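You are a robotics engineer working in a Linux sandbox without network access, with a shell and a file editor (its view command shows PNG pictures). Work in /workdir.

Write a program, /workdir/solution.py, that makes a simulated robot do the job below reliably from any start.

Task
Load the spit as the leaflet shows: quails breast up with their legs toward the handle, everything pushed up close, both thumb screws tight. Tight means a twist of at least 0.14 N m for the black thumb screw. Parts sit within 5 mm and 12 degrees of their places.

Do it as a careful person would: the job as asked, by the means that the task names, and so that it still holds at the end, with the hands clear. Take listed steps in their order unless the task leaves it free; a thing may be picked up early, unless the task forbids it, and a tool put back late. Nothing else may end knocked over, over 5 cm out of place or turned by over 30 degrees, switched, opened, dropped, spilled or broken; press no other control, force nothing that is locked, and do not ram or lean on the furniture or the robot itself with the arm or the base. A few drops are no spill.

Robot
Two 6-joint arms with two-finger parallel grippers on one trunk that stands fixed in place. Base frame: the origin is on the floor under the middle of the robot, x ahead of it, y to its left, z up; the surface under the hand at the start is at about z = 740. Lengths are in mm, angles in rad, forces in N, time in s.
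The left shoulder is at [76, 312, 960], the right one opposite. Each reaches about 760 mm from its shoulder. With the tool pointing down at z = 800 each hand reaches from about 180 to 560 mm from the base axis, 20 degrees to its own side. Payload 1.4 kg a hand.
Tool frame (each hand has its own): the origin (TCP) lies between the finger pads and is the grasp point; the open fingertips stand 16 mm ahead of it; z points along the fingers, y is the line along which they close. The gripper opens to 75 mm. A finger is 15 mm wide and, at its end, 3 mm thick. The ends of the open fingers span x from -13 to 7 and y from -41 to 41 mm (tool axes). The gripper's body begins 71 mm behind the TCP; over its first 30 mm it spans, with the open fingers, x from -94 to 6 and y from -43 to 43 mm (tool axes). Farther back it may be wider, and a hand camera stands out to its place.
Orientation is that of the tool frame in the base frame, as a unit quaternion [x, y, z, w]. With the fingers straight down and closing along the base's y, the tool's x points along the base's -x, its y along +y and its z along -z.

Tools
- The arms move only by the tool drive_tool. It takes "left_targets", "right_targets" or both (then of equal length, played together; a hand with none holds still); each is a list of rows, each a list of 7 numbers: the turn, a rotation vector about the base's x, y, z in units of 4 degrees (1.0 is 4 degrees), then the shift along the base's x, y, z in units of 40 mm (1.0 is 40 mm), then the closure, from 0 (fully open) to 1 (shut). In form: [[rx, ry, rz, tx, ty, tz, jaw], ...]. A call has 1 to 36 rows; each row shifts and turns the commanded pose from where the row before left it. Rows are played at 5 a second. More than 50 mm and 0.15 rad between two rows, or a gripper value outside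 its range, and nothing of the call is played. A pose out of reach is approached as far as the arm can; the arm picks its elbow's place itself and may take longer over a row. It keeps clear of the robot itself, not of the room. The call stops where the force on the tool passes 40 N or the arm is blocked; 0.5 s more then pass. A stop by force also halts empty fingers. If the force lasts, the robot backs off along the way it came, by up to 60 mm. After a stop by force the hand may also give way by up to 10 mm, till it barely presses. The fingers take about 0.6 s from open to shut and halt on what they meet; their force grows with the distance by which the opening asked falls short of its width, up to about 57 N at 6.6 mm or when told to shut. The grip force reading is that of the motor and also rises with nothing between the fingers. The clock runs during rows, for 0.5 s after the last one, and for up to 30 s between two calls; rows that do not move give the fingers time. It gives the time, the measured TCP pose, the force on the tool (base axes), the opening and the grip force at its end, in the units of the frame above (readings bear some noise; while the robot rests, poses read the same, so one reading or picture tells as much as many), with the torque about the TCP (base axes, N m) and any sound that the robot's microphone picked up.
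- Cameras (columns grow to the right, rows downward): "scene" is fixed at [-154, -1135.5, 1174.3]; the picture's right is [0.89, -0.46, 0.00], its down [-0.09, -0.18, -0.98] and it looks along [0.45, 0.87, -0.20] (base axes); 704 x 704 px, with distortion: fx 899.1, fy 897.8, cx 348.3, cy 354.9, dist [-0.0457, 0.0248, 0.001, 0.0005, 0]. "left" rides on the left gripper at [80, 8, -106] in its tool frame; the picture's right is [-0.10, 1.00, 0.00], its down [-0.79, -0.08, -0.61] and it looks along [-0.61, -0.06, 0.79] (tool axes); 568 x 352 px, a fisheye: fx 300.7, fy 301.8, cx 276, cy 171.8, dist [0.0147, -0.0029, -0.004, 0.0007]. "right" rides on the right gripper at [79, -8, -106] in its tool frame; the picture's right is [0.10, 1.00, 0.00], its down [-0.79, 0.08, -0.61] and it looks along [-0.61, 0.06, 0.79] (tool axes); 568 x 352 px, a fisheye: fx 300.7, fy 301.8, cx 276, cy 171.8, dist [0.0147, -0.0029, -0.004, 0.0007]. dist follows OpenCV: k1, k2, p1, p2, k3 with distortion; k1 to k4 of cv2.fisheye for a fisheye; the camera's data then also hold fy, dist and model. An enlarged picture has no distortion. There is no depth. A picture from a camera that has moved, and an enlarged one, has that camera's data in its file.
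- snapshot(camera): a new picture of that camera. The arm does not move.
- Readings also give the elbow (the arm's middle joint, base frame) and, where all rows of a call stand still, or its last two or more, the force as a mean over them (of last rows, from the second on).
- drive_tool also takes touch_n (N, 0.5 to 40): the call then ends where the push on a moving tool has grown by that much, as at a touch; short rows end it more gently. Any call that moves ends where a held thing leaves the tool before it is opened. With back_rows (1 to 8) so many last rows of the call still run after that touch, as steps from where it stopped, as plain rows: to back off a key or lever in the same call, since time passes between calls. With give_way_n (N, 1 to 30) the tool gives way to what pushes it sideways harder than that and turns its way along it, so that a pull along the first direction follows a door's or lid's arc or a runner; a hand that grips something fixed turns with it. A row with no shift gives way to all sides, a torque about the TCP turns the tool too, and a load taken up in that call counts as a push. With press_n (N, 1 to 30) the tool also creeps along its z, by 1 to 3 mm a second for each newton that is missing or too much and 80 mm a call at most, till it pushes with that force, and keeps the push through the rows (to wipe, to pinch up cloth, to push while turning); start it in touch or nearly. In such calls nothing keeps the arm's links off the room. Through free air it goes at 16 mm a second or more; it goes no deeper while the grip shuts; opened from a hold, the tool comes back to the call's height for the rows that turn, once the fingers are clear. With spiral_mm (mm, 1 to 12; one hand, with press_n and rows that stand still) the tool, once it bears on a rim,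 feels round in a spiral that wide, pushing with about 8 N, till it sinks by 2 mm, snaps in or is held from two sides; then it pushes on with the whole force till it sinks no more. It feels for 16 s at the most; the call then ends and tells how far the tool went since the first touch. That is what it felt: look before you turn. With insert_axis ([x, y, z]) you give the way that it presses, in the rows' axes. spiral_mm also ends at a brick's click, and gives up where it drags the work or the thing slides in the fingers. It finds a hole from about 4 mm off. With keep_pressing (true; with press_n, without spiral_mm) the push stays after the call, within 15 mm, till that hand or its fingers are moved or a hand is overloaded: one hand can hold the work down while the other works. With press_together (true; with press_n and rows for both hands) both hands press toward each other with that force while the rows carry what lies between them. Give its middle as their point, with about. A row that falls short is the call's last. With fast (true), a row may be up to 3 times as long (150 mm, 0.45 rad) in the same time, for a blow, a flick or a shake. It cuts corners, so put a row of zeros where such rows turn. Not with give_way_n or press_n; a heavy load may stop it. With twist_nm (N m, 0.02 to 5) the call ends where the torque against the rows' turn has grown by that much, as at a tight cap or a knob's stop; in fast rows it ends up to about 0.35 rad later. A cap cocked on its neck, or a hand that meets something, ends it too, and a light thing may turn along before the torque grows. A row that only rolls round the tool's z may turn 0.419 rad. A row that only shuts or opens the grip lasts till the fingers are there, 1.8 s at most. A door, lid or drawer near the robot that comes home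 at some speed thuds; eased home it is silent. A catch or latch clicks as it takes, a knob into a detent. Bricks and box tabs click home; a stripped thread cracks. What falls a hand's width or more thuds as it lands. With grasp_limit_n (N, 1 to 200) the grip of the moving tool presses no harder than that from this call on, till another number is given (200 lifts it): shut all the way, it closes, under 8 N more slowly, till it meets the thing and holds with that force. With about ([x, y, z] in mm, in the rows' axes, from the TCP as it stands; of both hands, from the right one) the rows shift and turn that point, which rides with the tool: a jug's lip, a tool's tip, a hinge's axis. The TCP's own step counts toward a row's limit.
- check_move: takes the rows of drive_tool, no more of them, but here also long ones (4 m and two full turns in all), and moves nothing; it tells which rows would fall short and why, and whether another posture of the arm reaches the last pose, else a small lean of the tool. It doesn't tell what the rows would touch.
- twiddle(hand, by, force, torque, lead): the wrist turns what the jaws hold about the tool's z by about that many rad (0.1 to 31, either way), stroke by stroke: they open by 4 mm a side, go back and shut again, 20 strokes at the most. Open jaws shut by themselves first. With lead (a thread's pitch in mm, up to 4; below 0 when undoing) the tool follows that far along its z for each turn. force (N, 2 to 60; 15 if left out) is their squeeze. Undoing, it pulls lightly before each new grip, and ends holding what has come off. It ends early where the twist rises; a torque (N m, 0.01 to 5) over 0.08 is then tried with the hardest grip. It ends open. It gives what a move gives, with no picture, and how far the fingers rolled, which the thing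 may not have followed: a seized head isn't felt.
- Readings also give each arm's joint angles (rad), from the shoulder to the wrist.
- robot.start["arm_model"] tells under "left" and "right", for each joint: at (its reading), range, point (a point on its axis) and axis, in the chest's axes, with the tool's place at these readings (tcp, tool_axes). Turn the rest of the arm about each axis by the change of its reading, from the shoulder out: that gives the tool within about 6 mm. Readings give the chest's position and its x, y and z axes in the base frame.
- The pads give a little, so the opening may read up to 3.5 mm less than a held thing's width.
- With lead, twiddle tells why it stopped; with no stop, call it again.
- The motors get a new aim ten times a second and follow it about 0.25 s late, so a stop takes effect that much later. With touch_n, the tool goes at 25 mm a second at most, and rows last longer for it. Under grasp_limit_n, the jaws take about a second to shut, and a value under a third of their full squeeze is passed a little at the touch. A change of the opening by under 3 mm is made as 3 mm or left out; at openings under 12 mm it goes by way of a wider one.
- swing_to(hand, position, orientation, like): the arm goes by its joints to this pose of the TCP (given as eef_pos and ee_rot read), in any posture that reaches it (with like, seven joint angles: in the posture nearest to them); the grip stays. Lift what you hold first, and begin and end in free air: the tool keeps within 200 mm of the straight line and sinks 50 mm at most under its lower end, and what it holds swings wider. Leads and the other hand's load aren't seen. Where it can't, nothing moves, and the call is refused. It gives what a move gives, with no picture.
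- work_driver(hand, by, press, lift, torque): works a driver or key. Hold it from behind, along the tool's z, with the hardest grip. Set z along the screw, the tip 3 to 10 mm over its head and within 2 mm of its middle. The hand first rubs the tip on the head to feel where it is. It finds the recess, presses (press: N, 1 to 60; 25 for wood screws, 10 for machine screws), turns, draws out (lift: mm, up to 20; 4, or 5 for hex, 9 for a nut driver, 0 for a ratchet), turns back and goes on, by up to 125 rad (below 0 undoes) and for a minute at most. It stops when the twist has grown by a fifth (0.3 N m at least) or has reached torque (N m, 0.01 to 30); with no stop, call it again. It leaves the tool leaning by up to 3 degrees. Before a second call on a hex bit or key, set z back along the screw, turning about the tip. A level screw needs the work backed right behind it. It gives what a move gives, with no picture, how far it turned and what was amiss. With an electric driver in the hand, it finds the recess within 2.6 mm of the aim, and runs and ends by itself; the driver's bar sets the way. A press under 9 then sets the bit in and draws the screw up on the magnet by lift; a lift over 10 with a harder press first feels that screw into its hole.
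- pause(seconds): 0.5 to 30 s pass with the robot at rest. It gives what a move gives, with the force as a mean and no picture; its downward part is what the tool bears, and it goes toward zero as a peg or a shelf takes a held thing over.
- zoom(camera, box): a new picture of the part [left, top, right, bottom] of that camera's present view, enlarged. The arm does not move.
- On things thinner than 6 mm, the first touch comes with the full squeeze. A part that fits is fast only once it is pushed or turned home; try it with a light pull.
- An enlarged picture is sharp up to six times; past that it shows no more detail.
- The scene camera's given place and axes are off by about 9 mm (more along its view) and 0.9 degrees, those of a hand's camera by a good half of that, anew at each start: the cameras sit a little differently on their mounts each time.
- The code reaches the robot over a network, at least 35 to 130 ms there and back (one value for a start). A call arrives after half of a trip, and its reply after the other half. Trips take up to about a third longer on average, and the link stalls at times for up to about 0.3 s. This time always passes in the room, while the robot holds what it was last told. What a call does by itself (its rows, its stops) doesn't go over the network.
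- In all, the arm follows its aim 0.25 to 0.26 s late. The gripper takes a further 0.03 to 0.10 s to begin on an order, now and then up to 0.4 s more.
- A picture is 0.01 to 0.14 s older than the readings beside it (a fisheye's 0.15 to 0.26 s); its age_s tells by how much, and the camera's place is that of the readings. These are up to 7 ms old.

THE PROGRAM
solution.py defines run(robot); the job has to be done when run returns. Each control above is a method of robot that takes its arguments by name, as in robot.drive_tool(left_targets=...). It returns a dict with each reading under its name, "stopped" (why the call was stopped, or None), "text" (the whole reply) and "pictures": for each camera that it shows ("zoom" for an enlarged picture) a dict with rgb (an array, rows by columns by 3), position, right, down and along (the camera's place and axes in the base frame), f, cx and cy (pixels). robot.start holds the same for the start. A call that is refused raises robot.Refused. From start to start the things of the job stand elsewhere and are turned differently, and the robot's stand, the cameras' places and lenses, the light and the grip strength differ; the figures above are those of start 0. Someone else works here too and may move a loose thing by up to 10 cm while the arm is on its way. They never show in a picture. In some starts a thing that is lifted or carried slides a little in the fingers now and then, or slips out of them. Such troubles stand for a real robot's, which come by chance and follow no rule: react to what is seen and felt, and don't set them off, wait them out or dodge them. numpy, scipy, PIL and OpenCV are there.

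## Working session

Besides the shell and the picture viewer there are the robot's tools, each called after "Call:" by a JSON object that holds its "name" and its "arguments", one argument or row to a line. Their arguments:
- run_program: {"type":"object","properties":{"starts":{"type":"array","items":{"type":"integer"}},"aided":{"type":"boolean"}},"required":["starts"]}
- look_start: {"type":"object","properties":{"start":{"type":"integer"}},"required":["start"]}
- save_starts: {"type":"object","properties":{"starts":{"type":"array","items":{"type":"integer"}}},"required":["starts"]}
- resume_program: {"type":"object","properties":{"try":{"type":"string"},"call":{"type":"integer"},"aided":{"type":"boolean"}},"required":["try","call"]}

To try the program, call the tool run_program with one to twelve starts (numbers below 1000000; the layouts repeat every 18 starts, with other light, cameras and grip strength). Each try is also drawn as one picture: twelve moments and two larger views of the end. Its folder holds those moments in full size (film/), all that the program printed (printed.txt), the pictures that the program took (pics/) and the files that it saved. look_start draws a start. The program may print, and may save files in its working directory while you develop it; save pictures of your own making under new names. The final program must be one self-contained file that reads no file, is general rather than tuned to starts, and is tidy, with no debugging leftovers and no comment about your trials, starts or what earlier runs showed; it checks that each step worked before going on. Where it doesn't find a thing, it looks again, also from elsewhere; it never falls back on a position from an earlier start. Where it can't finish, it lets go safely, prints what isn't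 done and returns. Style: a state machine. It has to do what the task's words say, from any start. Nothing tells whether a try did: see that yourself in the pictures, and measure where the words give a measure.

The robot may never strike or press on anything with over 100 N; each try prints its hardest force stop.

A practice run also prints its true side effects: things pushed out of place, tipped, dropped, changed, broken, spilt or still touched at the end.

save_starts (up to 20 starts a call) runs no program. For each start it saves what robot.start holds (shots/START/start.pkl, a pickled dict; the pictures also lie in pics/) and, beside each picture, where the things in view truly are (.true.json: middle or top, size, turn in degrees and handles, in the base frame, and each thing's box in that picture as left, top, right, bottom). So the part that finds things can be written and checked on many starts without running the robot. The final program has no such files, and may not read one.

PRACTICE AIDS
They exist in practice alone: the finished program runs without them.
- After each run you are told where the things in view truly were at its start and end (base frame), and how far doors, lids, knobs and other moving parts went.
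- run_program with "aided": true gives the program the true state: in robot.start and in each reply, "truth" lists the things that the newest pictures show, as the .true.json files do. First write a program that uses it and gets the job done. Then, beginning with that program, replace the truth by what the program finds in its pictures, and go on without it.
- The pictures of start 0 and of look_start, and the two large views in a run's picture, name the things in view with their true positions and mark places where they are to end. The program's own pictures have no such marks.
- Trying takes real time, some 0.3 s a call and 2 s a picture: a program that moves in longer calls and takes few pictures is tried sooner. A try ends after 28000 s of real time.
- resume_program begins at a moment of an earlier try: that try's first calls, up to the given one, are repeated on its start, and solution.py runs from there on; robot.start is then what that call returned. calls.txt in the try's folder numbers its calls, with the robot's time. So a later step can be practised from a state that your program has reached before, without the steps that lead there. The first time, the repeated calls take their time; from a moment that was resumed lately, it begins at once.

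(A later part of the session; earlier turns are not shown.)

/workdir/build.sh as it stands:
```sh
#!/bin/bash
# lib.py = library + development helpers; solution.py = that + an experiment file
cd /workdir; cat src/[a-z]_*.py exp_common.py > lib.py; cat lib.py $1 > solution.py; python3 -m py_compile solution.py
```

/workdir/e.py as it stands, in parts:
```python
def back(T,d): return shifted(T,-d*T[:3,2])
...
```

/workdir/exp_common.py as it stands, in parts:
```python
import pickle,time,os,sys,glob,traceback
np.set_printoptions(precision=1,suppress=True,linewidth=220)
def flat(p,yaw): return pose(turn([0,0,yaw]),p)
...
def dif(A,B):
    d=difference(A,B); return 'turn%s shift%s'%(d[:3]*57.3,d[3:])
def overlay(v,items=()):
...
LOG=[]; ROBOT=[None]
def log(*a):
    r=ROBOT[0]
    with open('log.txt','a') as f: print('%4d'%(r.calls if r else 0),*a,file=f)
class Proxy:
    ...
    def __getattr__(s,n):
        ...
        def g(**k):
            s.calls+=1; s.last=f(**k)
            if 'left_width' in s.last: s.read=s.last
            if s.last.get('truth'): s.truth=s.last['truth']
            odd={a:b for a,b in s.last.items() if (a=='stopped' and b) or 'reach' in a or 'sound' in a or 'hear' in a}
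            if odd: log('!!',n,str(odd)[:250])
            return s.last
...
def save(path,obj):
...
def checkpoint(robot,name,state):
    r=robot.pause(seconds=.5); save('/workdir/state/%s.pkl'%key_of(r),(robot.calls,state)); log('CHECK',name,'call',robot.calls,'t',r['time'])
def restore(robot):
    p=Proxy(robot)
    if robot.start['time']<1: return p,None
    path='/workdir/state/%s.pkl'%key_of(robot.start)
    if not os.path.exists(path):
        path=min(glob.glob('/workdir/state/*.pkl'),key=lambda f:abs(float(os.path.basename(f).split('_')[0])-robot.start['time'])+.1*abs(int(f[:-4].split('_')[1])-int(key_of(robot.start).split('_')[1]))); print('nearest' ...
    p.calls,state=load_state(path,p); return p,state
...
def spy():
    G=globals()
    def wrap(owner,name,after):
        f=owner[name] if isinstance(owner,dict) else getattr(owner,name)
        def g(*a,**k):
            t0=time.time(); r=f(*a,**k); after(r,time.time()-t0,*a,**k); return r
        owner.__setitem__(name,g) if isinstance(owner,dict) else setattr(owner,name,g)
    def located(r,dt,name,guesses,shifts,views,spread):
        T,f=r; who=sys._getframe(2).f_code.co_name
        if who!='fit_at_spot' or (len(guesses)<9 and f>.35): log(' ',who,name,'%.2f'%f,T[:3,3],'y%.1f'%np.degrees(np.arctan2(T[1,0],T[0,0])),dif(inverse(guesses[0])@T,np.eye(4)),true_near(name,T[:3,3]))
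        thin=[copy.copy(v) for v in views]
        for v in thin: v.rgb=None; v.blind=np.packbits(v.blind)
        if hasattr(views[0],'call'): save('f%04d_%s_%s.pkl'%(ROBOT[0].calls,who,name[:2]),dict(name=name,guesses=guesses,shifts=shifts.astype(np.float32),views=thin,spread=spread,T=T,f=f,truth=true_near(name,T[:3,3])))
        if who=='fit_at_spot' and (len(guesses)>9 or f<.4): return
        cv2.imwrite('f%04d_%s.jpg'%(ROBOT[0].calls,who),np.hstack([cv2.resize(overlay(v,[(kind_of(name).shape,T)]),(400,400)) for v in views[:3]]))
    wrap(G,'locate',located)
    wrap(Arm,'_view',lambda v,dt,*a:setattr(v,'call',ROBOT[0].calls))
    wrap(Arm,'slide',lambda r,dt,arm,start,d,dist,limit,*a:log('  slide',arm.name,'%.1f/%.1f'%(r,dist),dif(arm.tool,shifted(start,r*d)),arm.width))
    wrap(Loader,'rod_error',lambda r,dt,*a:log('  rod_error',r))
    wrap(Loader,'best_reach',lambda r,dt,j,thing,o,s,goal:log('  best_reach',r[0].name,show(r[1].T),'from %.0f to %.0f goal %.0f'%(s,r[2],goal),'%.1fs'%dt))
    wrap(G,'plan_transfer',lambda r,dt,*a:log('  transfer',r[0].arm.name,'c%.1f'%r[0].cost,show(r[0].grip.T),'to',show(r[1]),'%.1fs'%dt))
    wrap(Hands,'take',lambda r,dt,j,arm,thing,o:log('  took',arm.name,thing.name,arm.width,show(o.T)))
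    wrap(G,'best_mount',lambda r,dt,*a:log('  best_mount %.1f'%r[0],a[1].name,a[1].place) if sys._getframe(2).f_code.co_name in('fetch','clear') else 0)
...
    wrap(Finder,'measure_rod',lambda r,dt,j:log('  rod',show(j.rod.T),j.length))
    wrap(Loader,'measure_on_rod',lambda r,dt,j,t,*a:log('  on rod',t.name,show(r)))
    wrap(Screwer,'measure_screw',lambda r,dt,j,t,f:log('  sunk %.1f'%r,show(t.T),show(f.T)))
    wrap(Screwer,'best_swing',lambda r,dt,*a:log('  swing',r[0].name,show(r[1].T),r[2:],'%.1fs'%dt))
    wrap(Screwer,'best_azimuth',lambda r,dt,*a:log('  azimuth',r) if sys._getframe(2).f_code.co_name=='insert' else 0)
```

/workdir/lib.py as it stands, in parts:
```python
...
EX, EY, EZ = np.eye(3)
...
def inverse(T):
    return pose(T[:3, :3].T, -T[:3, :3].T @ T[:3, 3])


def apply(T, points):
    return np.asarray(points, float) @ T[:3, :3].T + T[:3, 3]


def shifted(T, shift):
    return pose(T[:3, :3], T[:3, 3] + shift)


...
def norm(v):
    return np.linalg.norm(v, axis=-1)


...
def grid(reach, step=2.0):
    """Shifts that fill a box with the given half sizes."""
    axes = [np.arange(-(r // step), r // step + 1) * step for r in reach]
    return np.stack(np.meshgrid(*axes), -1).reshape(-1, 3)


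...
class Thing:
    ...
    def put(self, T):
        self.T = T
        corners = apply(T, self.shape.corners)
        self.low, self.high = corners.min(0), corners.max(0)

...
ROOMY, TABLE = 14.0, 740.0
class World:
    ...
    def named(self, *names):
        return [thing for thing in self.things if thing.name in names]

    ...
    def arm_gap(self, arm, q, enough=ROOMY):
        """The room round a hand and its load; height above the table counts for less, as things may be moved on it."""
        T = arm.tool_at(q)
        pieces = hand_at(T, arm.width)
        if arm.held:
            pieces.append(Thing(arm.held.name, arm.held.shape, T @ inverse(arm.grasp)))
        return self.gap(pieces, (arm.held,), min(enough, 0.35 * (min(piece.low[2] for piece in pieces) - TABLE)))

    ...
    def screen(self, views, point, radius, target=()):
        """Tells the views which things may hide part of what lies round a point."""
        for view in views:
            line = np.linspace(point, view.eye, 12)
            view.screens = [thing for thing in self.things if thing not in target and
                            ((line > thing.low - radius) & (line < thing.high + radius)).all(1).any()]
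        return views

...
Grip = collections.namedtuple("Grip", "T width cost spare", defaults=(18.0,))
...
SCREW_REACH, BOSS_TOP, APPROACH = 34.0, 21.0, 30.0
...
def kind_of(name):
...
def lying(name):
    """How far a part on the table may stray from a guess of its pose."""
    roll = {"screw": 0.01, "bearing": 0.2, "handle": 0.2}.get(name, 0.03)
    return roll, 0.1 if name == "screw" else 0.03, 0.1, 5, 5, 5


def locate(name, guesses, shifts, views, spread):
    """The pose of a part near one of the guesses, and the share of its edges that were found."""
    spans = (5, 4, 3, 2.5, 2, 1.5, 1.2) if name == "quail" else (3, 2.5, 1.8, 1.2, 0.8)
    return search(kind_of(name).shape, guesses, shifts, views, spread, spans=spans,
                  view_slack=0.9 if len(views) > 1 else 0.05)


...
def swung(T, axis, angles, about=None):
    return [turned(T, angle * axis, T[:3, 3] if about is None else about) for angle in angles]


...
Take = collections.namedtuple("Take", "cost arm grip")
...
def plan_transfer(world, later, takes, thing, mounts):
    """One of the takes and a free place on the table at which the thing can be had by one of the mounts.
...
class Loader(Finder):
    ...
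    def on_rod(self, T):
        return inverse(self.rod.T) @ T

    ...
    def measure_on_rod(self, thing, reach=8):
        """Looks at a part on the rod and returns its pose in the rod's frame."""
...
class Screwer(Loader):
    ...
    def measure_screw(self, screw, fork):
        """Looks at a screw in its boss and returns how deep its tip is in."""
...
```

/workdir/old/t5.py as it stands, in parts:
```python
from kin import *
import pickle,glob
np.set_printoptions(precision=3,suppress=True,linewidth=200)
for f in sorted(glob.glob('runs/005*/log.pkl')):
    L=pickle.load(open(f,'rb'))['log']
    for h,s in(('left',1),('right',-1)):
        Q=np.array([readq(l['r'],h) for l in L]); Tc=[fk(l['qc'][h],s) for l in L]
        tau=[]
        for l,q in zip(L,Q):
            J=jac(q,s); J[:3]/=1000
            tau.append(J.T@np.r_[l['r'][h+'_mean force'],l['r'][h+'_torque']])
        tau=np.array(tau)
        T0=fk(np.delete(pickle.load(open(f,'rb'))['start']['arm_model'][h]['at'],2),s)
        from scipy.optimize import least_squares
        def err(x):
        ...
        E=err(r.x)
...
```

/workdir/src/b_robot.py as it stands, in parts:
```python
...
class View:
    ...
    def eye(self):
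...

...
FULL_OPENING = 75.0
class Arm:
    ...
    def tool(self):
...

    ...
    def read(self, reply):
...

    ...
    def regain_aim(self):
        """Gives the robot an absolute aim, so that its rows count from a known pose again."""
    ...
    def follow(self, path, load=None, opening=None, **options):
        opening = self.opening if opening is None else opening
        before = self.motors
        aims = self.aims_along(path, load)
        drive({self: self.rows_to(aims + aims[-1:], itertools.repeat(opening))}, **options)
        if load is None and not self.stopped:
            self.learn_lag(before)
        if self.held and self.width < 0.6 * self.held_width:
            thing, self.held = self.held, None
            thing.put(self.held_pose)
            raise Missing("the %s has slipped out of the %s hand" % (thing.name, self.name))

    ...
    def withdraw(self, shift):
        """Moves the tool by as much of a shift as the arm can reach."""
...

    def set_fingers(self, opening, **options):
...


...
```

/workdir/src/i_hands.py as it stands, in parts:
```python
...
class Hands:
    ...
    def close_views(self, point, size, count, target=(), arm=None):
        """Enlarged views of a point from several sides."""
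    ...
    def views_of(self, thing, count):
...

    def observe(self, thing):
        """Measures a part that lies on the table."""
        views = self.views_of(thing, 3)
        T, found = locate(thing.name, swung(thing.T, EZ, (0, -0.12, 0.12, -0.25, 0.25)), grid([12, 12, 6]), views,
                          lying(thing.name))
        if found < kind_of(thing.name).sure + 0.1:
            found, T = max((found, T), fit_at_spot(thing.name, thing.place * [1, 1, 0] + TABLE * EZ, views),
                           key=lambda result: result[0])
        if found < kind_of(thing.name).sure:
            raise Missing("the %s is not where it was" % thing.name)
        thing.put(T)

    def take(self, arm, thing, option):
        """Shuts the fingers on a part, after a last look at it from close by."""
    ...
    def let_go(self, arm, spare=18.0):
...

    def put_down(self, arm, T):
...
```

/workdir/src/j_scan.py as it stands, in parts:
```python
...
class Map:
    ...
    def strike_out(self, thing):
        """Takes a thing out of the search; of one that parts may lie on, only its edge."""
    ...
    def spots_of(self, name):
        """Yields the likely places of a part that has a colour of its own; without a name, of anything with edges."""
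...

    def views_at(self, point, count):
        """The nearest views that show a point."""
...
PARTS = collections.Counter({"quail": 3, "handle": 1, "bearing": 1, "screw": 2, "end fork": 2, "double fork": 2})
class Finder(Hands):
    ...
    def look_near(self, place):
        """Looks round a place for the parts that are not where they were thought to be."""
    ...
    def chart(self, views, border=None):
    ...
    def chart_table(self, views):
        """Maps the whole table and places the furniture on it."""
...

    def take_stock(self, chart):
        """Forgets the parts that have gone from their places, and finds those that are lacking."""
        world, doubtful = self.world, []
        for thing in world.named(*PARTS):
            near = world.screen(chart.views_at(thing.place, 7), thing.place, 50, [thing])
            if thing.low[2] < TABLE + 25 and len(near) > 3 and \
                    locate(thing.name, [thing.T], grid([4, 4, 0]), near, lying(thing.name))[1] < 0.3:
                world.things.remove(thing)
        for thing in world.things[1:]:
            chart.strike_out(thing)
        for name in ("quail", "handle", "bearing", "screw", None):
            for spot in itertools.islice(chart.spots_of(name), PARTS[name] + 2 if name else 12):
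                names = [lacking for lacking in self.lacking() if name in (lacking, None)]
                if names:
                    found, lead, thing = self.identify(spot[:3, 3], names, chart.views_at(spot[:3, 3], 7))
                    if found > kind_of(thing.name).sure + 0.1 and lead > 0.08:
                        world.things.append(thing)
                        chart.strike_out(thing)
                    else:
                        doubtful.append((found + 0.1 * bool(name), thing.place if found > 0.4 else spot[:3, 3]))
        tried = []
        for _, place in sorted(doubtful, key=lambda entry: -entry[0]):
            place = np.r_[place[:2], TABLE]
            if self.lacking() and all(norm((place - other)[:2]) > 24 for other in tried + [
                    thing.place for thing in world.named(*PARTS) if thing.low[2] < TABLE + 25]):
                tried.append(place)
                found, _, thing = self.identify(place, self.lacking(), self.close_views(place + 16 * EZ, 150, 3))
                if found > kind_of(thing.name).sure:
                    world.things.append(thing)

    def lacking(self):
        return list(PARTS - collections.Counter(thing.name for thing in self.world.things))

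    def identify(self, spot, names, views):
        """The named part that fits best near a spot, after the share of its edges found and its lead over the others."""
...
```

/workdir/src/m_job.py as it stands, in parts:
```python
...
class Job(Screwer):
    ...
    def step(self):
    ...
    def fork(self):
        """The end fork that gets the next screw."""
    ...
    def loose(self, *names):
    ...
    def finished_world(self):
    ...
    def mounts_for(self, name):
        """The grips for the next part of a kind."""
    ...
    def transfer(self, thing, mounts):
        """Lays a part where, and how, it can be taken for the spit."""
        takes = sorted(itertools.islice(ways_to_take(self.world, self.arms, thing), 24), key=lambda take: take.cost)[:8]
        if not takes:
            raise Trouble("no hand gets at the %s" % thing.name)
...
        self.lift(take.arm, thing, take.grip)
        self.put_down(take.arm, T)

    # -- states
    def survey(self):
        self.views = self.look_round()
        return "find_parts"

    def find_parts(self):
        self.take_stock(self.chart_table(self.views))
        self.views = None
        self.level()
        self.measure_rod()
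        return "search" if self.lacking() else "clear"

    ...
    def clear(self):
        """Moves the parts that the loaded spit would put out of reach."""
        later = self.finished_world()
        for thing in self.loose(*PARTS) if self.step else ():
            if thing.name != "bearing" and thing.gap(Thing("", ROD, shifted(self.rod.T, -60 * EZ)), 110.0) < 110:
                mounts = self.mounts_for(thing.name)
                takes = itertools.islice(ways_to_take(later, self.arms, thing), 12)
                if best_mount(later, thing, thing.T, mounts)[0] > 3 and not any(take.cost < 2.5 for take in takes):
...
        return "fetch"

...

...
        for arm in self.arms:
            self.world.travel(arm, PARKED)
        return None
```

```bash
cd /workdir; cat o1.txt o2.txt; ps aux | grep t5.py | head -5; ls /tmp/bash_jobs.1000/0064bb6c4677
```

```text
0 FALSEqu 0.66 FALSEqu 0.62 qu 0.63 FALSEha 0.72 be 0.52? be 0.55? sc 0.70 sc 0.71 en 0.55? en 0.59 do 0.53? be 0.54? be 0.55? be 0.52? do 0.55? do 0.62 en 0.54? do 0.55? en 0.55? CLOSE(bearing 6) CLOSE(end fork 4) CLOSE(double fork 8)   88s
1 qu 0.68 qu 0.63 qu 0.66 ha 0.76 be 0.51? sc 0.65 sc 0.63 en 0.63 be 0.51? en 0.51? do 0.54? be 0.51? do 0.61 f:do 0.46? be 0.51? do 0.54? do 0.60 en 0.53? en 0.53? CLOSE(bearing 1) CLOSE(end fork 1)   101s
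2 qu 0.66 qu 0.68 qu 0.61 ha 0.78 be 0.48? sc 0.75 sc 0.66 en 0.56 be 0.48? be 0.50? en 0.61 do 0.65 do 0.59 be 0.50? CLOSE(bearing 3)   77s
3 FALSEqu 0.65 qu 0.69 qu 0.72 FALSEha 0.71 be 0.51? be 0.52? sc 0.57 sc 0.65 be 0.50? en 0.57 be 0.48? en 0.55 do 0.65 do 0.59 be 0.52? be 0.48? CLOSE(bearing 3)   84s
4 qu 0.70 qu 0.60 qu 0.71 ha 0.84 be 0.50? sc 0.61 sc 0.53? sc 0.53? do 0.50? en 0.51? be 0.49? be 0.48? f:sc 0.47? en 0.51? sc 0.53? en 0.53? be 0.50? do 0.50? en 0.48? CLOSE(screw 2) CLOSE(bearing 1) CLOSE(end fork 24) CLOSE(end fork 64) CLOSE(end fork 2) CLOSE(double fork 4) CLOSE(double fork 5)   132s
5 qu 0.61 qu 0.60 qu 0.63 ha 0.77 be 0.46? sc 0.69 sc 0.65 en 0.55? en 0.59 be 0.46? do 0.51? be 0.45? do 0.52? en 0.55 do 0.51? do 0.51? be 0.46? do 0.51? do 0.50? CLOSE(bearing 2) CLOSE(double fork 1) CLOSE(double fork 3)   87s
6 qu 0.61 qu 0.62 qu 0.64 ha 0.80 be 0.49? sc 0.70 sc 0.68 en 0.57 do 0.58 en 0.53? be 0.49? be 0.51? do 0.50? do 0.48? be 0.50? en 0.55? do 0.50? CLOSE(bearing 2) CLOSE(end fork 1) CLOSE(double fork 3)   83s
7 qu 0.72 qu 0.70 qu 0.63 ha 0.74 be 0.59 sc 0.71 sc 0.82 en 0.68 en 0.68 do 0.69 do 0.63   50s
8 qu 0.67 qu 0.63 qu 0.58 ha 0.68 be 0.52? be 0.50? sc 0.63 sc 0.64 en 0.54? do 0.53? be 0.52? en 0.56 be 0.53? do 0.62 en 0.54? be 0.53? be 0.52? do 0.53? do 0.53? CLOSE(bearing 3) CLOSE(end fork 3) CLOSE(double fork 3)   107s
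9 qu 0.66 qu 0.68 qu 0.64 ha 0.79 be 0.55? sc 0.70 sc 0.62 be 0.55 en 0.53? en 0.59 do 0.53? do 0.50? do 0.53? do 0.52? en 0.58 do 0.53? do 0.53? do 0.52? CLOSE(double fork 2) CLOSE(double fork 1)   83s
10 qu 0.74 qu 0.70 qu 0.67 ha 0.75 be 0.56 sc 0.75 sc 0.64 en 0.64 en 0.57 do 0.69 do 0.73   43s
11 qu 0.67 qu 0.70 qu 0.63 ha 0.85 be 0.58 sc 0.73 sc 0.69 en 0.56 do 0.64 en 0.62 do 0.63   48s
12 FALSEqu 0.72 FALSEqu 0.67 FALSEqu 0.61 FALSEha 0.76 be 0.41? be 0.40? sc 0.54? sc 0.53? sc 0.54? en 0.53? sc 0.60 be 0.39? en 0.50? do 0.53? do 0.55? do 0.55 en 0.51? en 0.50? sc 0.54? CLOSE(screw 11) CLOSE(double fork 6) CLOSE(end fork 5) CLOSE(bearing 9) CLOSE(end fork 8)   144s
13 FALSEqu 0.69 FALSEqu 0.68 qu 0.65 FALSEha 0.81 be 0.62 sc 0.60 sc 0.56 en 0.55? en 0.56 do 0.55? do 0.55? do 0.55 do 0.58 en 0.55? CLOSE(end fork 6)   78s
14 FALSEqu 0.67 FALSEqu 0.62 FALSEqu 0.64 FALSEha 0.73 be 0.48? be 0.52? sc 0.62 sc 0.60 be 0.52? be 0.51? en 0.53? do 0.51? do 0.48? en 0.45? do 0.47? do 0.51? do 0.48? en 0.46? be 0.53? en 0.45? CLOSE(bearing 5) CLOSE(end fork 5) CLOSE(double fork 8) CLOSE(double fork 6) CLOSE(end fork 9)   94s
15 qu 0.63 qu 0.69 qu 0.73 ha 0.78 be 0.52? sc 0.65 sc 0.66 do 0.58 be 0.53? be 0.55? en 0.64 en 0.55 do 0.62 be 0.55   67s
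16 qu 0.59 qu 0.70 FALSEha 0.75 be 0.51? sc 0.62 sc 0.62 en 0.56 en 0.55? be 0.55 do 0.49? do 0.49? do 0.49? do 0.48? do 0.47? do 0.53? qu 0.69 do 0.47? f:do 0.49? CLOSE(end fork 7) CLOSE(double fork 1) CLOSE(quail 47) CLOSE(double fork 6)   135s
17 qu 0.66 qu 0.70 qu 0.62 ha 0.76 be 0.58 sc 0.64 f:sc 0.54? en 0.55 do 0.64 do 0.46? en 0.60 do 0.48? do 0.47? do 0.48? f:sc 0.46? FALSEdo 0.59 CLOSE(end fork 68) CLOSE(double fork 7) CLOSE(quail 79) CLOSE(double fork 89) CLOSE(handle 27) CLOSE(screw 4)   87s
agent     7166  0.0  0.0   4320  2616 ?        S    09:28   0:00 grep t5.py
pid
rc
stderr
stdout
waiter
```

```bash
cd /workdir && python3 - <<'EOF'
j=open('src/j_scan.py').read()
a=j.index('    def take_stock'); b=j.index('    def lacking')
j=j[:a]+'''    def take_stock(self, chart, trusting=False):
        """Forgets the parts that have gone from their places, and finds those that are lacking.

        If trusting, a clear fit to the map's views will do; else each find is checked from close by."""
        world, doubtful = self.world, []
        for thing in self.on_table():
            near = world.screen(chart.views_at(thing.place, 7), thing.place, 50, [thing])
            if len(near) > 3 and locate(thing.name, [thing.T], grid([4, 4, 0]), near, lying(thing.name))[1] < 0.28:
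                world.things.remove(thing)
        for thing in world.things[1:]:
            chart.strike_out(thing)
        for name in ("quail", "handle", "bearing", "screw", None):
            for spot in itertools.islice(chart.spots_of(name), PARTS[name] + 2 if name else 12):
                names = [lacking for lacking in self.lacking() if name in (lacking, None)]
                if names:
                    found, lead, thing = self.identify(spot[:3, 3], names, chart.views_at(spot[:3, 3], 7))
                    if found > 0.45:
                        chart.strike_out(thing)
                    if trusting and found > 0.48 + 0.06 * (thing.name == "screw") and lead > 0.08:
                        world.things.append(thing)
                    else:
                        doubtful.append((found + 0.1 * bool(name), thing.place if found > 0.4 else spot[:3, 3]))
        tried = []
        for _, place in sorted(doubtful, key=lambda entry: -entry[0]):
            place = np.r_[place[:2], TABLE]
            known = tried + [thing.place for thing in self.on_table()]
            if self.lacking() and len(tried) < 3 + 2 * len(self.lacking()) + len(known) * trusting and \\
                    all(norm((place - other)[:2]) > 24 for other in known):
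                tried.append(place)
                found, _, thing = self.identify(place, self.lacking(), self.close_views(place + 16 * EZ, 150, 3))
                if found > kind_of(thing.name).sure:
                    world.things.append(thing)

    def on_table(self):
        return [thing for thing in self.world.named(*PARTS) if thing.low[2] < TABLE + 25]

'''+j[b:]
open('src/j_scan.py','w').write(j)

b_=open('src/b_robot.py').read()
b_=b_.replace('''        if self.held and self.width < 0.6 * self.held_width:
''','''        if self.held and self.stopped:
            self.read(self.robot.pause(seconds=1.0) | {"stopped": self.stopped})
        if self.held and self.width < 0.6 * self.held_width:
''')
open('src/b_robot.py','w').write(b_)

i=open('src/i_hands.py').read()
i=i.replace("views = self.views_of(thing, 3)\n        T, found = locate(thing.name, swung(thing.T, EZ, (0, -0.12","views = self.views_of(thing, count)\n        T, found = locate(thing.name, swung(thing.T, EZ, (0, -0.12").replace("def observe(self, thing):","def observe(self, thing, count=2):")
open('src/i_hands.py','w').write(i)

m=open('src/m_job.py').read()
m=m.replace("self.take_stock(self.chart_table(self.views))","self.take_stock(self.chart_table(self.views), trusting=True)")
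m=m.replace('''                    self.observe(thing)
                    self.transfer(thing, mounts)
                    self.observe(thing)
''','''                    self.part = thing
                    self.observe(thing)
                    self.transfer(thing, mounts)
''')
m=m.replace('''        take, T = plan_transfer(self.world, self.finished_world(), takes, thing, mounts)
''','''        take, T = plan_transfer(self.world, self.finished_world(), takes, thing, mounts)
        self.arm = take.arm
''')
m=m.replace('''    # -- states
''','''    def on_spit(self, T):
        """Whether the part at work, at T, is on the rod or, for a screw, in its boss."""
        if self.part.name == "screw":
            return self.step is None and norm(apply(T, (SCREW_REACH - 4) * EX) - apply(self.fork.T, BOSS_TOP * EZ)) < 6
        s, *aside = self.on_rod(T)[:3, 3]
        return norm(aside) < 16 and s < self.length + kind_of(self.part.name).half - 8

    def free_hands(self):
        """Leaves what a hand holds on the spit, or lays it on the table, and draws the hand back."""
        for arm in self.arms:
            if not arm.in_step:
                arm.regain_aim()
            if arm.held and not self.on_spit(arm.held_pose):
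                takes = [Take(0, arm, Grip(arm.grasp, arm.width, 0, 11))]
                self.put_down(arm, plan_transfer(self.world, self.world, takes, arm.held, self.mounts_for(arm.held.name))[1])
            elif arm.held:
                self.let_go(arm, 12)
            elif self.world.arm_gap(arm, arm.q) < 10:
                arm.set_fingers(min(max(arm.opening, arm.width + 10), FULL_OPENING))
                arm.withdraw(-APPROACH * arm.tool[:3, 2])

    # -- states
''')
m=m.replace('''    def finish(self):''','''    def recover(self):
        """After a trouble: frees the hands and finds out what has become of the part at work."""
        if self.rod is None or self.views:
            return "survey"
        self.free_hands()
        part = self.part
        if part not in self.loose(*PARTS):
            return "search" if self.lacking() else "clear"
        try:
            if not self.on_spit(part.T):
                part.put(shifted(part.T, min(TABLE + 15 - part.low[2], 0) * EZ))
                self.observe(part, 3)
                return "clear"
            if self.step:
                self.measure_on_rod(part, 40)
                return "inspect"
            self.measure_screw(part, self.fork)
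            return "turn_screw"
        except Missing:
            self.world.things.remove(part)
            self.look_near(part.place)
            return "search" if self.lacking() else "clear"

    def finish(self):''')
open('src/m_job.py','w').write(m)

s=open('exp_common.py').read()
s=s.replace("""            s.calls+=1; s.last=f(**k)
""","""            s.calls+=1; t0=time.time(); before=s.last.get('time',0); s.last=f(**k); SPENT[n]+=np.array([1,time.time()-t0,s.last.get('time',before)-before])
""").replace("LOG=[];","SPENT=collections.defaultdict(lambda:np.zeros(3)); LOG=[];")
s=s.replace("""    wrap(Finder,'identify',lambda r,dt,j,spot,names:log('  identify',spot,names,[t.name for t in r]))""",
"""    wrap(Finder,'identify',lambda r,dt,j,spot,names,vs:log('  identify',len(vs),spot[:2],len(names),'%.2f %.2f'%r[:2],r[2].name,r[2].place) if r[0]>.4 or len(vs)==3 else 0)""")
s=s.replace("if who!='fit_at_spot' or (len(guesses)<9 and f>.35): log(","if who not in('fit_at_spot','take_stock') or (len(guesses)<9 and f>.35 and len(views)<4): log(")
s=s.replace("        thin=[copy.copy(v)","        if len(views)>3: return\n        thin=[copy.copy(v)")
s=s.replace("if hasattr(views[0],'call'): save(","if hasattr(views[0],'call') and (who!='fit_at_spot' or len(guesses)<9): save(")
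s=s.replace("""        log(' ',who""","""        log(' ',who""")
s=s.replace("""dif(inverse(guesses[0])@T,np.eye(4)),true_near""","""dif(inverse(guesses[len(guesses)//2*(who=='fit_at_spot')])@T,np.eye(4)),true_near""")
s=s.replace("return 'turn%s shift%s'","return 'r%s d%s'").replace("np.set_printoptions(precision=1,suppress=True,linewidth=220)","np.set_printoptions(precision=1,suppress=True,linewidth=220,formatter={'float_kind':lambda x:'%.1f'%x})")
open('exp_common.py','w').write(s)
EOF
cat > exp9.py <<'EOF'

STOP_AT=None
def run(robot):
    spy(); robot,saved=restore(robot)
    job,state=saved or (Job(robot),'survey')
    same=troubles=0; T0=time.time()
    try:
      while state and state!=STOP_AT:
        t0=time.time(); log('STATE',state,job.step.name if job.step else 'screw')
        try: state=getattr(job,state)()
        except Trouble as e:
            log('TROUBLE',repr(e),[f.name for f in traceback.extract_tb(e.__traceback__)][1:]); print('TROUBLE',state,e); state='recover'; troubles+=1
            if troubles>2: return
        if state in('find_parts','clear','fetch','inspect','mount','set_screw','turn_screw','recover','advance'): checkpoint(robot,'%s (%.0fs)'%(state,time.time()-t0),(job,state))
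        same=0 if state=='fetch' else same+1
        if same>9: print('loop'); return
    except Exception: print(traceback.format_exc()[-500:])
    finally: log('SPENT %.0f'%(time.time()-T0),dict(SPENT)); print('loaded',len(job.loaded),'screws',len(job.screws))
EOF
./build.sh exp9.py; grep CHECK runs/042_start7/log.txt
```

```text
  90 CHECK find_parts call 90 t 135.4
 251 CHECK clear call 251 t 515.7
 252 CHECK fetch call 252 t 518.3
```

Call:
{"name": "resume_program", "arguments": {
  "try": "042_start7",
  "call": 252,
  "aided": true
}}

```text
start 7: the program ran to its end; ended at 1578 s after 669 calls; force stops 0; side effects: qs fork2 is still touched; picture: runs/043_start7/film.png
truly, at the start (base frame, mm): brass spit bearing middle [317.0, 133.0, 755.0], turned 93.0 degrees; end fork middle [437.0, 362.0, 756.0], turned -148.0 degrees; raw quail middle [431.0, -86.0, 771.0], turned -98.0 degrees; double fork middle [468.0, 145.0, 751.0], turned 27.0 degrees; raw quail middle [403.0, -209.0, 771.0], turned -107.0 degrees; double fork middle [480.0, 255.0, 751.0], turned 45.0 degrees; raw quail middle [377.0, -332.0, 771.0], turned -99.0 degrees; end fork middle [381.0, 249.0, 756.0], turned 104.0 degrees; wooden spit handle middle [598.0, -269.0, 753.0], turned -108.0 degrees; black thumb screw middle [432.0, 607.0, 753.0], turned -170.0 degrees; black thumb screw middle [464.0, 458.0, 753.0], turned 104.0 degrees; thumb screw holder middle [340.0, 415.0, 749.0], turned -90.0 degrees; steel quail tray middle [404.0, -208.0, 747.0], turned -102.0 degrees
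truly, at the end (base frame, mm): brass spit bearing middle [539.0, 328.0, 819.0], turned 90.0 degrees; end fork middle [541.0, 287.0, 824.0], turned -86.0 degrees; raw quail middle [431.0, -86.0, 771.0], turned -98.0 degrees; double fork middle [468.0, 145.0, 751.0], turned 27.0 degrees; raw quail middle [403.0, -209.0, 771.0], turned -107.0 degrees; double fork middle [539.0, 169.0, 821.0], turned 90.0 degrees; raw quail middle [547.0, 246.0, 823.0], turned -86.0 degrees; end fork middle [381.0, 249.0, 756.0], turned 104.0 degrees; wooden spit handle middle [598.0, -269.0, 753.0], turned -108.0 degrees; black thumb screw middle [432.0, 607.0, 753.0], turned -170.0 degrees; black thumb screw middle [464.0, 458.0, 753.0], turned 104.0 degrees; leaflet middle [759.0, 68.0, 873.0], turned -76.0 degrees; thumb screw holder middle [340.0, 415.0, 749.0], turned -90.0 degrees; steel quail tray middle [404.0, -208.0, 747.0], turned -102.0 degrees
TROUBLE fetch the bearing is not where it was
TROUBLE advance the tines do not go into the quail
TROUBLE advance the tines do not go into the quail
loaded 3 screws 0
```

```bash
cd /workdir; cut -c1-200 runs/043_start7/log.txt | head -170
```

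```text
 252 STATE fetch bearing
 259   observe bearing 0.02 [312.2 133.2 755.6] y-101.3 r[-0.4 0.4 -14.2] d[-0.3 0.4 0.4] TRUE [322, 66, 755] y93 t0
 259 TROUBLE Missing('the bearing is not where it was') ['fetch', 'observe']
 260 CHECK recover (25s) call 260 t 536.3
 260 STATE recover bearing
 269   observe bearing 0.02 [311.8 130.9 751.8] y-101.6 r[0.3 0.4 -14.5] d[1.9 -0.1 -3.5] TRUE [322, 66, 755] y93 t0
 284   identify 5 [320.0 66.0] 1 0.69 0.69 bearing [317.1 65.7 754.3]
 284   fit_at_spot bearing 0.38 [454.3 387.2 747.4] y54.9 r[0.3 -0.1 -4.0] d[-4.5 -0.0 1.8] TRUE [322, 66, 755] y93 t0
 284   identify 3 [462.0 408.0] 1 0.38 0.38 bearing [454.3 387.2 747.4]
 284   identify 3 [504.0 366.0] 1 0.23 0.23 bearing [504.6 363.8 754.5]
 284   fit_at_spot bearing 0.37 [491.6 339.1 766.7] y4.0 r[-1.0 0.2 -9.6] d[1.3 -1.6 1.1] TRUE [322, 66, 755] y93 t0
 284   identify 3 [496.0 322.0] 1 0.37 0.37 bearing [491.6 339.1 766.7]
 284   fit_at_spot bearing 0.42 [465.0 -35.6 755.4] y167.9 r[-0.1 0.1 6.2] d[-0.4 1.1 0.2] TRUE [322, 66, 755] y93 t0
 284   identify 2 [476.0 -42.0] 1 0.42 0.42 bearing [465.0 -35.6 755.4]
 284   fit_at_spot bearing 0.40 [420.4 579.7 766.0] y-83.7 r[0.6 -0.1 -8.9] d[-9.0 1.4 -0.6] TRUE [322, 66, 755] y93 t0
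 284   fit_at_spot bearing 0.92 [697.0 295.4 746.8] y-66.7 r[-0.0 0.1 -5.9] d[-1.8 -5.4 -4.0] TRUE [322, 66, 755] y93 t0
 284   identify 1 [686.0 316.0] 1 0.92 0.92 bearing [697.0 295.4 746.8]
 284   fit_at_spot bearing 0.40 [377.7 -266.3 761.5] y116.9 r[0.5 -0.2 -3.6] d[4.5 0.5 1.6] TRUE [322, 66, 755] y93 t0
 284   identify 3 [364.0 -268.0] 1 0.40 0.40 bearing [377.7 -266.3 761.5]
 284   identify 3 [518.0 448.0] 1 0.26 0.26 bearing [506.7 426.1 739.3]
 284   fit_at_spot bearing 0.39 [456.7 349.3 754.5] y-111.2 r[-0.6 -0.5 7.0] d[-3.7 -0.9 -0.7] TRUE [322, 66, 755] y93 t0
 284   identify 3 [474.0 326.0] 1 0.00 0.00 bearing [456.7 349.3 754.5]
 293   identify 3 [697.0 295.4] 1 0.06 0.06 bearing [703.5 290.4 754.4]
 302   fit_at_spot bearing 0.83 [317.0 65.7 756.2] y93.2 r[-0.2 0.0 0.0] d[-0.0 -0.0 -0.0] TRUE [322, 66, 755] y93 t0
 302   identify 3 [317.1 65.7] 1 0.83 0.83 bearing [317.0 65.7 756.2]
 303 CHECK clear (134s) call 303 t 619.7
 303 STATE clear bearing
 303   best_mount 1.5 quail [399.6 -209.5 765.3]
 303   best_mount 0.9 handle [595.5 -268.2 753.6]
 303   best_mount inf screw [444.7 455.7 752.9]
 303   best_mount inf end fork [445.7 371.5 750.3]
 303   best_mount inf double fork [474.0 255.6 750.7]
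 303   best_mount inf double fork [462.0 145.5 751.0]
 303   best_mount 1.4 quail [426.3 -86.9 765.8]
 304 CHECK fetch (1s) call 304 t 621.8
 304 STATE fetch bearing
 310   observe bearing 0.88 [316.7 65.5 756.9] y93.4 r[-0.3 -0.3 0.2] d[-0.2 0.3 0.7] TRUE [322, 66, 755] y93 t0
 310   best_mount 0.5 bearing [316.7 65.5 756.9]
 315   take bearing 0.88 [316.6 66.3 756.5] y93.0 r[0.0 0.0 -0.4] d[0.8 0.1 -0.4] TRUE [322, 66, 755] y93 t0
 318   took right bearing 23.6 [-0.0 8.7 21.4] x[-0.0 54.7 -16.9] z[0.0 -16.9 -54.7]
 321   check_hold bearing 0.78 [314.0 61.1 766.6] y93.4 r[0.1 0.2 0.3] d[0.9 -0.2 -0.5] TRUE [318, 61, 765] y93 t2
 322 CHECK mount (45s) call 322 t 654.3
 322 STATE mount bearing
 326   check_hold bearing 0.80 [537.4 -126.4 818.3] y90.8 r[0.1 -0.1 0.1] d[0.1 -0.2 -0.2] TRUE [539, -128, 819] y90 t0
 326   rod_error [1.0 0.0 0.1]
 332   slide right 27.8/28.0 r[0.0 0.1 0.2] d[-0.6 -0.0 0.2] 23.6
 334   slide right 22.6/21.0 r[0.2 -0.1 0.4] d[-0.6 -0.0 0.1] 23.6
 335 CHECK advance (36s) call 335 t 672.1
 335 STATE advance bearing
 336   slide right 29.4/28.0 r[0.3 -0.0 0.2] d[-0.6 -0.0 -0.0] 23.6
 339 CHECK inspect (10s) call 339 t 678.5
 339 STATE inspect bearing
 346   rod_error [0.8 0.0 1.0]
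 346   rod_error [-1.0 -0.0 1.0]
 346   measure_on_rod bearing 0.87 [536.7 -42.9 818.7] y90.4 r[-0.5 -0.0 -0.1] d[-0.8 0.0 -0.3] TRUE [540, -44, 819] y90 t0
 346   on rod bearing [384.3 -0.6 -0.3] x[-57.3 -0.0 0.3] z[0.3 -0.5 57.3]
 346   best_reach left [18.7 -24.4 11.7] x[0.0 -28.5 -49.7] z[-12.5 48.5 -27.8] from 393 to 3 goal 3 0.2s
 380   slide left 385.5/390.3 r[-0.4 0.6 -0.5] d[-1.5 -0.8 -4.8] 0.0
 383 CHECK inspect (154s) call 383 t 768.7
 383 STATE inspect bearing
 390   rod_error [0.1 0.0 0.1]
 390   rod_error [-0.1 -0.0 -0.0]
 390   measure_on_rod bearing 0.91 [534.5 327.4 819.6] y88.1 r[-0.0 -0.0 -2.4] d[-6.2 0.1 -0.2] TRUE [540, 327, 819] y88 t0
 390   on rod bearing [14.1 -0.1 -0.2] x[-57.3 2.4 0.0] z[0.0 -0.0 57.3]
 391 CHECK fetch (18s) call 391 t 782.6
 391 STATE fetch end fork
 397   observe end fork 0.83 [445.6 370.2 749.6] y-148.3 r[0.1 -0.3 -0.8] d[0.8 1.1 -0.7] TRUE [437, 362, 756] y-148 t0
 397   best_mount inf end fork [445.6 370.2 749.6]
 397   transfer left c0.9 [0.0 -1.9 18.0] x[0.0 57.3 -0.2] z[-0.1 -0.2 -57.3] to [400.0 45.0 751.0] x[57.3 0.0 0.0] z[0.0 0.0 57.3] 0.8s
 401   take end fork 0.90 [444.9 372.1 749.1] y-148.4 r[-0.5 -0.0 -0.1] d[-0.5 -2.0 -0.5] TRUE [437, 362, 756] y-148 t0
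 407   took left end fork 21.8 [0.0 -1.9 18.0] x[0.0 57.3 -0.2] z[-0.1 -0.2 -57.3]
 416   slide left 8.5/9.0 r[0.3 0.3 -0.1] d[-1.8 1.1 0.0] 21.8
 425   observe end fork 0.80 [398.8 47.0 750.7] y0.5 r[-0.5 -0.5 0.6] d[0.6 0.8 1.2] TRUE [420, 47, 756] y0 t0
 425   best_mount 0.3 end fork [398.8 47.0 750.7]
 430   take end fork 0.85 [397.6 47.3 750.8] y-0.1 r[0.2 0.1 -0.7] d[-1.1 0.4 0.1] TRUE [420, 47, 756] y0 t0
 435   took right end fork 21.4 [0.0 -11.4 20.5] x[0.0 -52.3 -23.4] z[0.0 23.4 -52.3]
 438   check_hold end fork 0.81 [392.6 43.5 761.1] y-0.6 r[0.4 1.1 -0.4] d[0.1 0.8 -0.6] TRUE [416, 42, 765] y0 t2
 439 CHECK mount (152s) call 439 t 872.2
 439 STATE mount end fork
 445   check_hold end fork 0.65 [538.7 -125.5 818.6] y-89.1 r[-0.3 -0.8 0.6] d[-0.1 -0.2 0.3] TRUE [540, -144, 826] y-90 t1
 445   rod_error [-1.4 -0.0 0.4]
 455   slide right 28.2/28.0 r[0.0 -0.3 -0.1] d[1.5 0.0 -0.2] 21.4
 458   slide right 20.6/20.0 r[-0.2 -0.4 -0.2] d[1.5 -0.2 -0.5] 21.4
 459 CHECK advance (53s) call 459 t 898.1
 459 STATE advance end fork
 462   slide right 80.2/76.0 r[0.2 -0.2 0.3] d[0.1 -0.0 1.1] 21.4
 465 CHECK inspect (16s) call 465 t 907.6
 465 STATE inspect end fork
 472   rod_error [-0.3 -0.0 0.3]
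 472   rod_error [-0.8 -0.0 0.4]
 472   measure_on_rod end fork 0.79 [536.8 4.3 819.9] y-90.0 r[-0.2 0.1 -0.7] d[3.0 -0.3 -0.3] TRUE [540, -13, 824] y-90 t0
 472   on rod end fork [337.1 -0.1 0.8] x[57.3 -0.4 -0.3] z[0.3 -0.0 57.3]
 472   best_reach left [17.7 -21.7 14.7] x[0.0 -35.6 -44.9] z[-12.5 43.8 -34.8] from 346 to 26 goal 26 0.2s
 501   slide left 315.3/320.1 r[-0.7 0.3 -0.7] d[-2.5 -0.7 -3.0] 0.0
 504 CHECK inspect (146s) call 504 t 988.0
 504 STATE inspect end fork
 511   rod_error [0.2 0.0 0.2]
 511   rod_error [0.0 0.0 0.0]
 511   measure_on_rod end fork 0.79 [534.8 304.8 819.5] y-92.3 r[-0.7 -0.1 -2.8] d[5.8 0.0 -0.2] TRUE [540, 287, 824] y-92 t0
 511   on rod end fork [36.6 0.0 -0.2] x[57.2 -2.8 0.1] z[-0.1 0.8 57.3]
 512 CHECK fetch (18s) call 512 t 1001.3
 512 STATE fetch quail
 520   observe quail 0.61 [374.3 -333.0 765.5] y-99.2 r[-0.5 -0.4 0.3] d[-0.6 1.0 0.0] TRUE [377, -332, 771] y-99 t0
 520   best_mount 0.5 quail [374.3 -333.0 765.5]
 523   take quail 0.78 [375.2 -331.5 765.6] y-98.8 r[0.1 0.0 0.4] d[-1.7 0.6 0.2] TRUE [377, -332, 771] y-99 t0
 527   took right quail 54.7 [-3.1 0.0 6.9] x[-54.7 0.0 16.9] z[-16.9 0.0 -54.7]
 530   check_hold quail 0.57 [369.4 -332.2 782.6] y-99.4 r[0.3 0.0 -0.5] d[2.2 -0.2 -1.1] TRUE [371, -331, 788] y-100 t1
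 531 CHECK mount (57s) call 531 t 1035.7
 531 STATE mount quail
 536   check_hold quail 0.33 [540.5 -161.7 818.3] y-85.6 r[1.9 0.1 4.3] d[0.2 1.4 0.4] TRUE [540, -165, 820] y-90 t18
 536   check_hold quail 0.52 [538.8 -164.4 810.1] y-90.3 r[-0.7 39.2 -0.3] d[-1.3 -0.3 -11.2] TRUE [540, -165, 820] y-90 t18
 536   rod_error [0.5 0.0 -2.1]
 546   slide right 27.3/28.0 r[0.0 0.6 0.2] d[-3.0 0.2 -1.0] 54.2
 551   slide right 55.6/56.0 r[-0.1 0.5 -0.1] d[-1.8 0.2 0.0] 54.2
 552 CHECK advance (64s) call 552 t 1066.7
 552 STATE advance quail
 554   check_hold quail 0.54 [536.0 -73.8 816.9] y-89.8 r[0.1 0.2 -0.1] d[0.3 -0.1 0.0] TRUE [538, -71, 826] y-90 t1
 554   rod_error [0.7 0.0 -2.0]
 562 CHECK inspect (19s) call 562 t 1076.4
 562 STATE inspect quail
 568   rod_error [-1.6 -0.0 1.0]
 568   rod_error [-1.1 -0.0 -1.8]
 568   measure_on_rod quail 0.59 [538.2 -68.8 816.6] y-89.0 r[0.7 0.3 0.7] d[-5.6 0.4 0.3] TRUE [540, -72, 824] y-90 t0
 568   on rod quail [410.3 0.7 -2.4] x[57.3 0.6 -0.1] z[0.1 -0.6 57.3]
 568   best_reach left [3.1 -1.8 6.2] x[-54.7 10.9 -13.0] z[16.9 35.3 -41.9] from 410 to 87 goal 87 0.6s
 572   take quail 0.46 [541.5 -74.3 817.3] y-89.8 r[0.1 0.0 -0.8] d[5.6 3.2 0.7] TRUE [540, -72, 824] y-90 t0
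 575   took left quail 56.4 [3.1 -1.8 6.2] x[-54.7 10.9 -13.0] z[16.9 35.3 -41.9]
 577   check_hold quail 0.53 [540.1 -72.9 816.1] y-88.3 r[-0.5 -0.3 1.9] d[-1.7 -0.8 -0.2] TRUE [544, -71, 824] y-88 t3
 577   rod_error [-0.0 -0.0 -0.0]
 583 CHECK advance (65s) call 583 t 1118.4
 583 STATE advance quail
 593   slide left 275.7/274.4 r[-0.2 1.5 0.6] d[-2.6 -0.0 -2.2] 56.4
 596   check_hold quail 0.56 [529.5 207.5 817.3] y-89.7 r[0.4 -0.3 -0.3] d[0.1 -0.1 0.3] TRUE [536, 209, 825] y-89 t4
 596   rod_error [-0.0 -0.0 0.0]
 605   slide left 21.7/22.0 r[0.2 0.0 0.0] d[0.8 0.0 -0.6] 56.4
 615   slide left 20.3/27.0 r[-0.4 0.4 -0.6] d[-1.5 -0.5 -0.9] 56.4
 617   check_hold quail 0.51 [533.7 249.5 818.8] y-90.4 r[0.2 0.0 -0.2] d[-0.3 0.0 0.2] TRUE [539, 247, 826] y-91 t4
 617   rod_error [0.0 0.0 0.0]
 625 CHECK inspect (116s) call 625 t 1170.9
 625 STATE inspect quail
 631   rod_error [-0.5 0.0 -2.2]
 631   rod_error [0.1 0.0 0.1]
 631   measure_on_rod quail 0.31 [539.5 248.9 818.0] y-86.5 r[0.0 0.0 3.0] d[-0.9 6.0 0.3] TRUE [546, 246, 824] y-88 t20
 631   on rod quail [92.6 4.3 -1.5] x[57.2 3.0 0.1] z[-0.1 0.6 57.3]
 632 CHECK fetch (13s) call 632 t 1182.5
 632 STATE fetch double fork
 638   observe double fork 0.78 [473.9 255.7 750.8] y45.4 r[0.4 0.8 -0.0] d[-0.0 0.2 0.1] TRUE [480, 255, 751] y45 t0
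 638   best_mount inf double fork [473.9 255.7 750.8]
 638   transfer left c1.5 [-3.4 0.9 11.6] x[55.1 14.7 5.2] z[7.3 -7.4 -56.3] to [400.0 45.0 751.0] x[-57.3 0.0 0.0] z[0.0 0.0 57.3] 1.2s
 642   take double fork 0.75 [473.3 257.7 750.4] y45.3 r[-0.3 -0.0 -0.1] d[1.0 1.8 -0.5] TRUE [480, 255, 751] y45 t0
 646   took left double fork 27.4 [-3.4 0.9 11.6] x[55.1 14.7 5.2] z[7.3 -7.4 -56.3]
 658   slide left 7.1/9.0 r[-0.1 -0.1 0.1] d[1.3 -0.6 0.0] 27.4
 667   observe double fork 0.76 [403.8 43.2 751.9] y-164.9 r[-0.1 0.5 15.0] d[-2.5 1.2 1.0] TRUE [408, 43, 751] y-166 t0
 667   best_mount 0.4 double fork [403.8 43.2 751.9]
 672   take double fork 0.73 [402.6 42.4 751.9] y-166.5 r[-0.1 -0.1 -1.6] d[1.4 0.5 0.1] TRUE [408, 43, 751] y-166 t0
 680   took right double fork 13.3 [-0.0 11.4 20.5] x[-0.0 52.3 -23.4] z[0.0 -23.4 -52.3]
 683   check_hold double fork 0.69 [393.7 36.4 763.6] y-166.1 r[-0.2 0.0 0.0] d[1.3 -0.3 -0.3] TRUE [399, 37, 762] y-166 t2
 684 CHECK mount (147s) call 684 t 1272.0
 684 STATE mount double fork
 690   check_hold double fork 0.67 [539.2 -121.0 818.4] y90.4 r[-0.2 -0.1 0.2] d[-0.2 0.0 -1.0] TRUE [542, -122, 819] y90 t3
 690   rod_error [-2.8 -0.0 1.6]
 697   slide right 28.8/28.0 r[0.1 -0.6 -0.2] d[1.3 0.0 -0.2] 13.3
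 699   slide right 14.9/16.0 r[0.1 -0.6 -0.5] d[1.4 0.0 -0.9] 13.3
 700 CHECK advance (41s) call 700 t 1295.5
 700 STATE advance double fork
 703   slide right 79.2/76.0 r[0.5 -0.2 0.0] d[-1.0 -0.0 1.5] 13.3
 705   check_hold double fork 0.54 [537.2 5.0 821.3] y90.4 r[-0.4 0.4 0.0] d[0.0 -1.2 0.7] TRUE [540, 3, 820] y90 t3
 705   check_hold double fork 0.57 [537.9 5.0 820.4] y90.4 r[17.3 -0.2 -0.0] d[0.0 4.8 -3.0] TRUE [540, 3, 820] y90 t3
 705   rod_error [0.6 0.0 0.8]
 708 CHECK inspect (21s) call 708 t 1307.0
```

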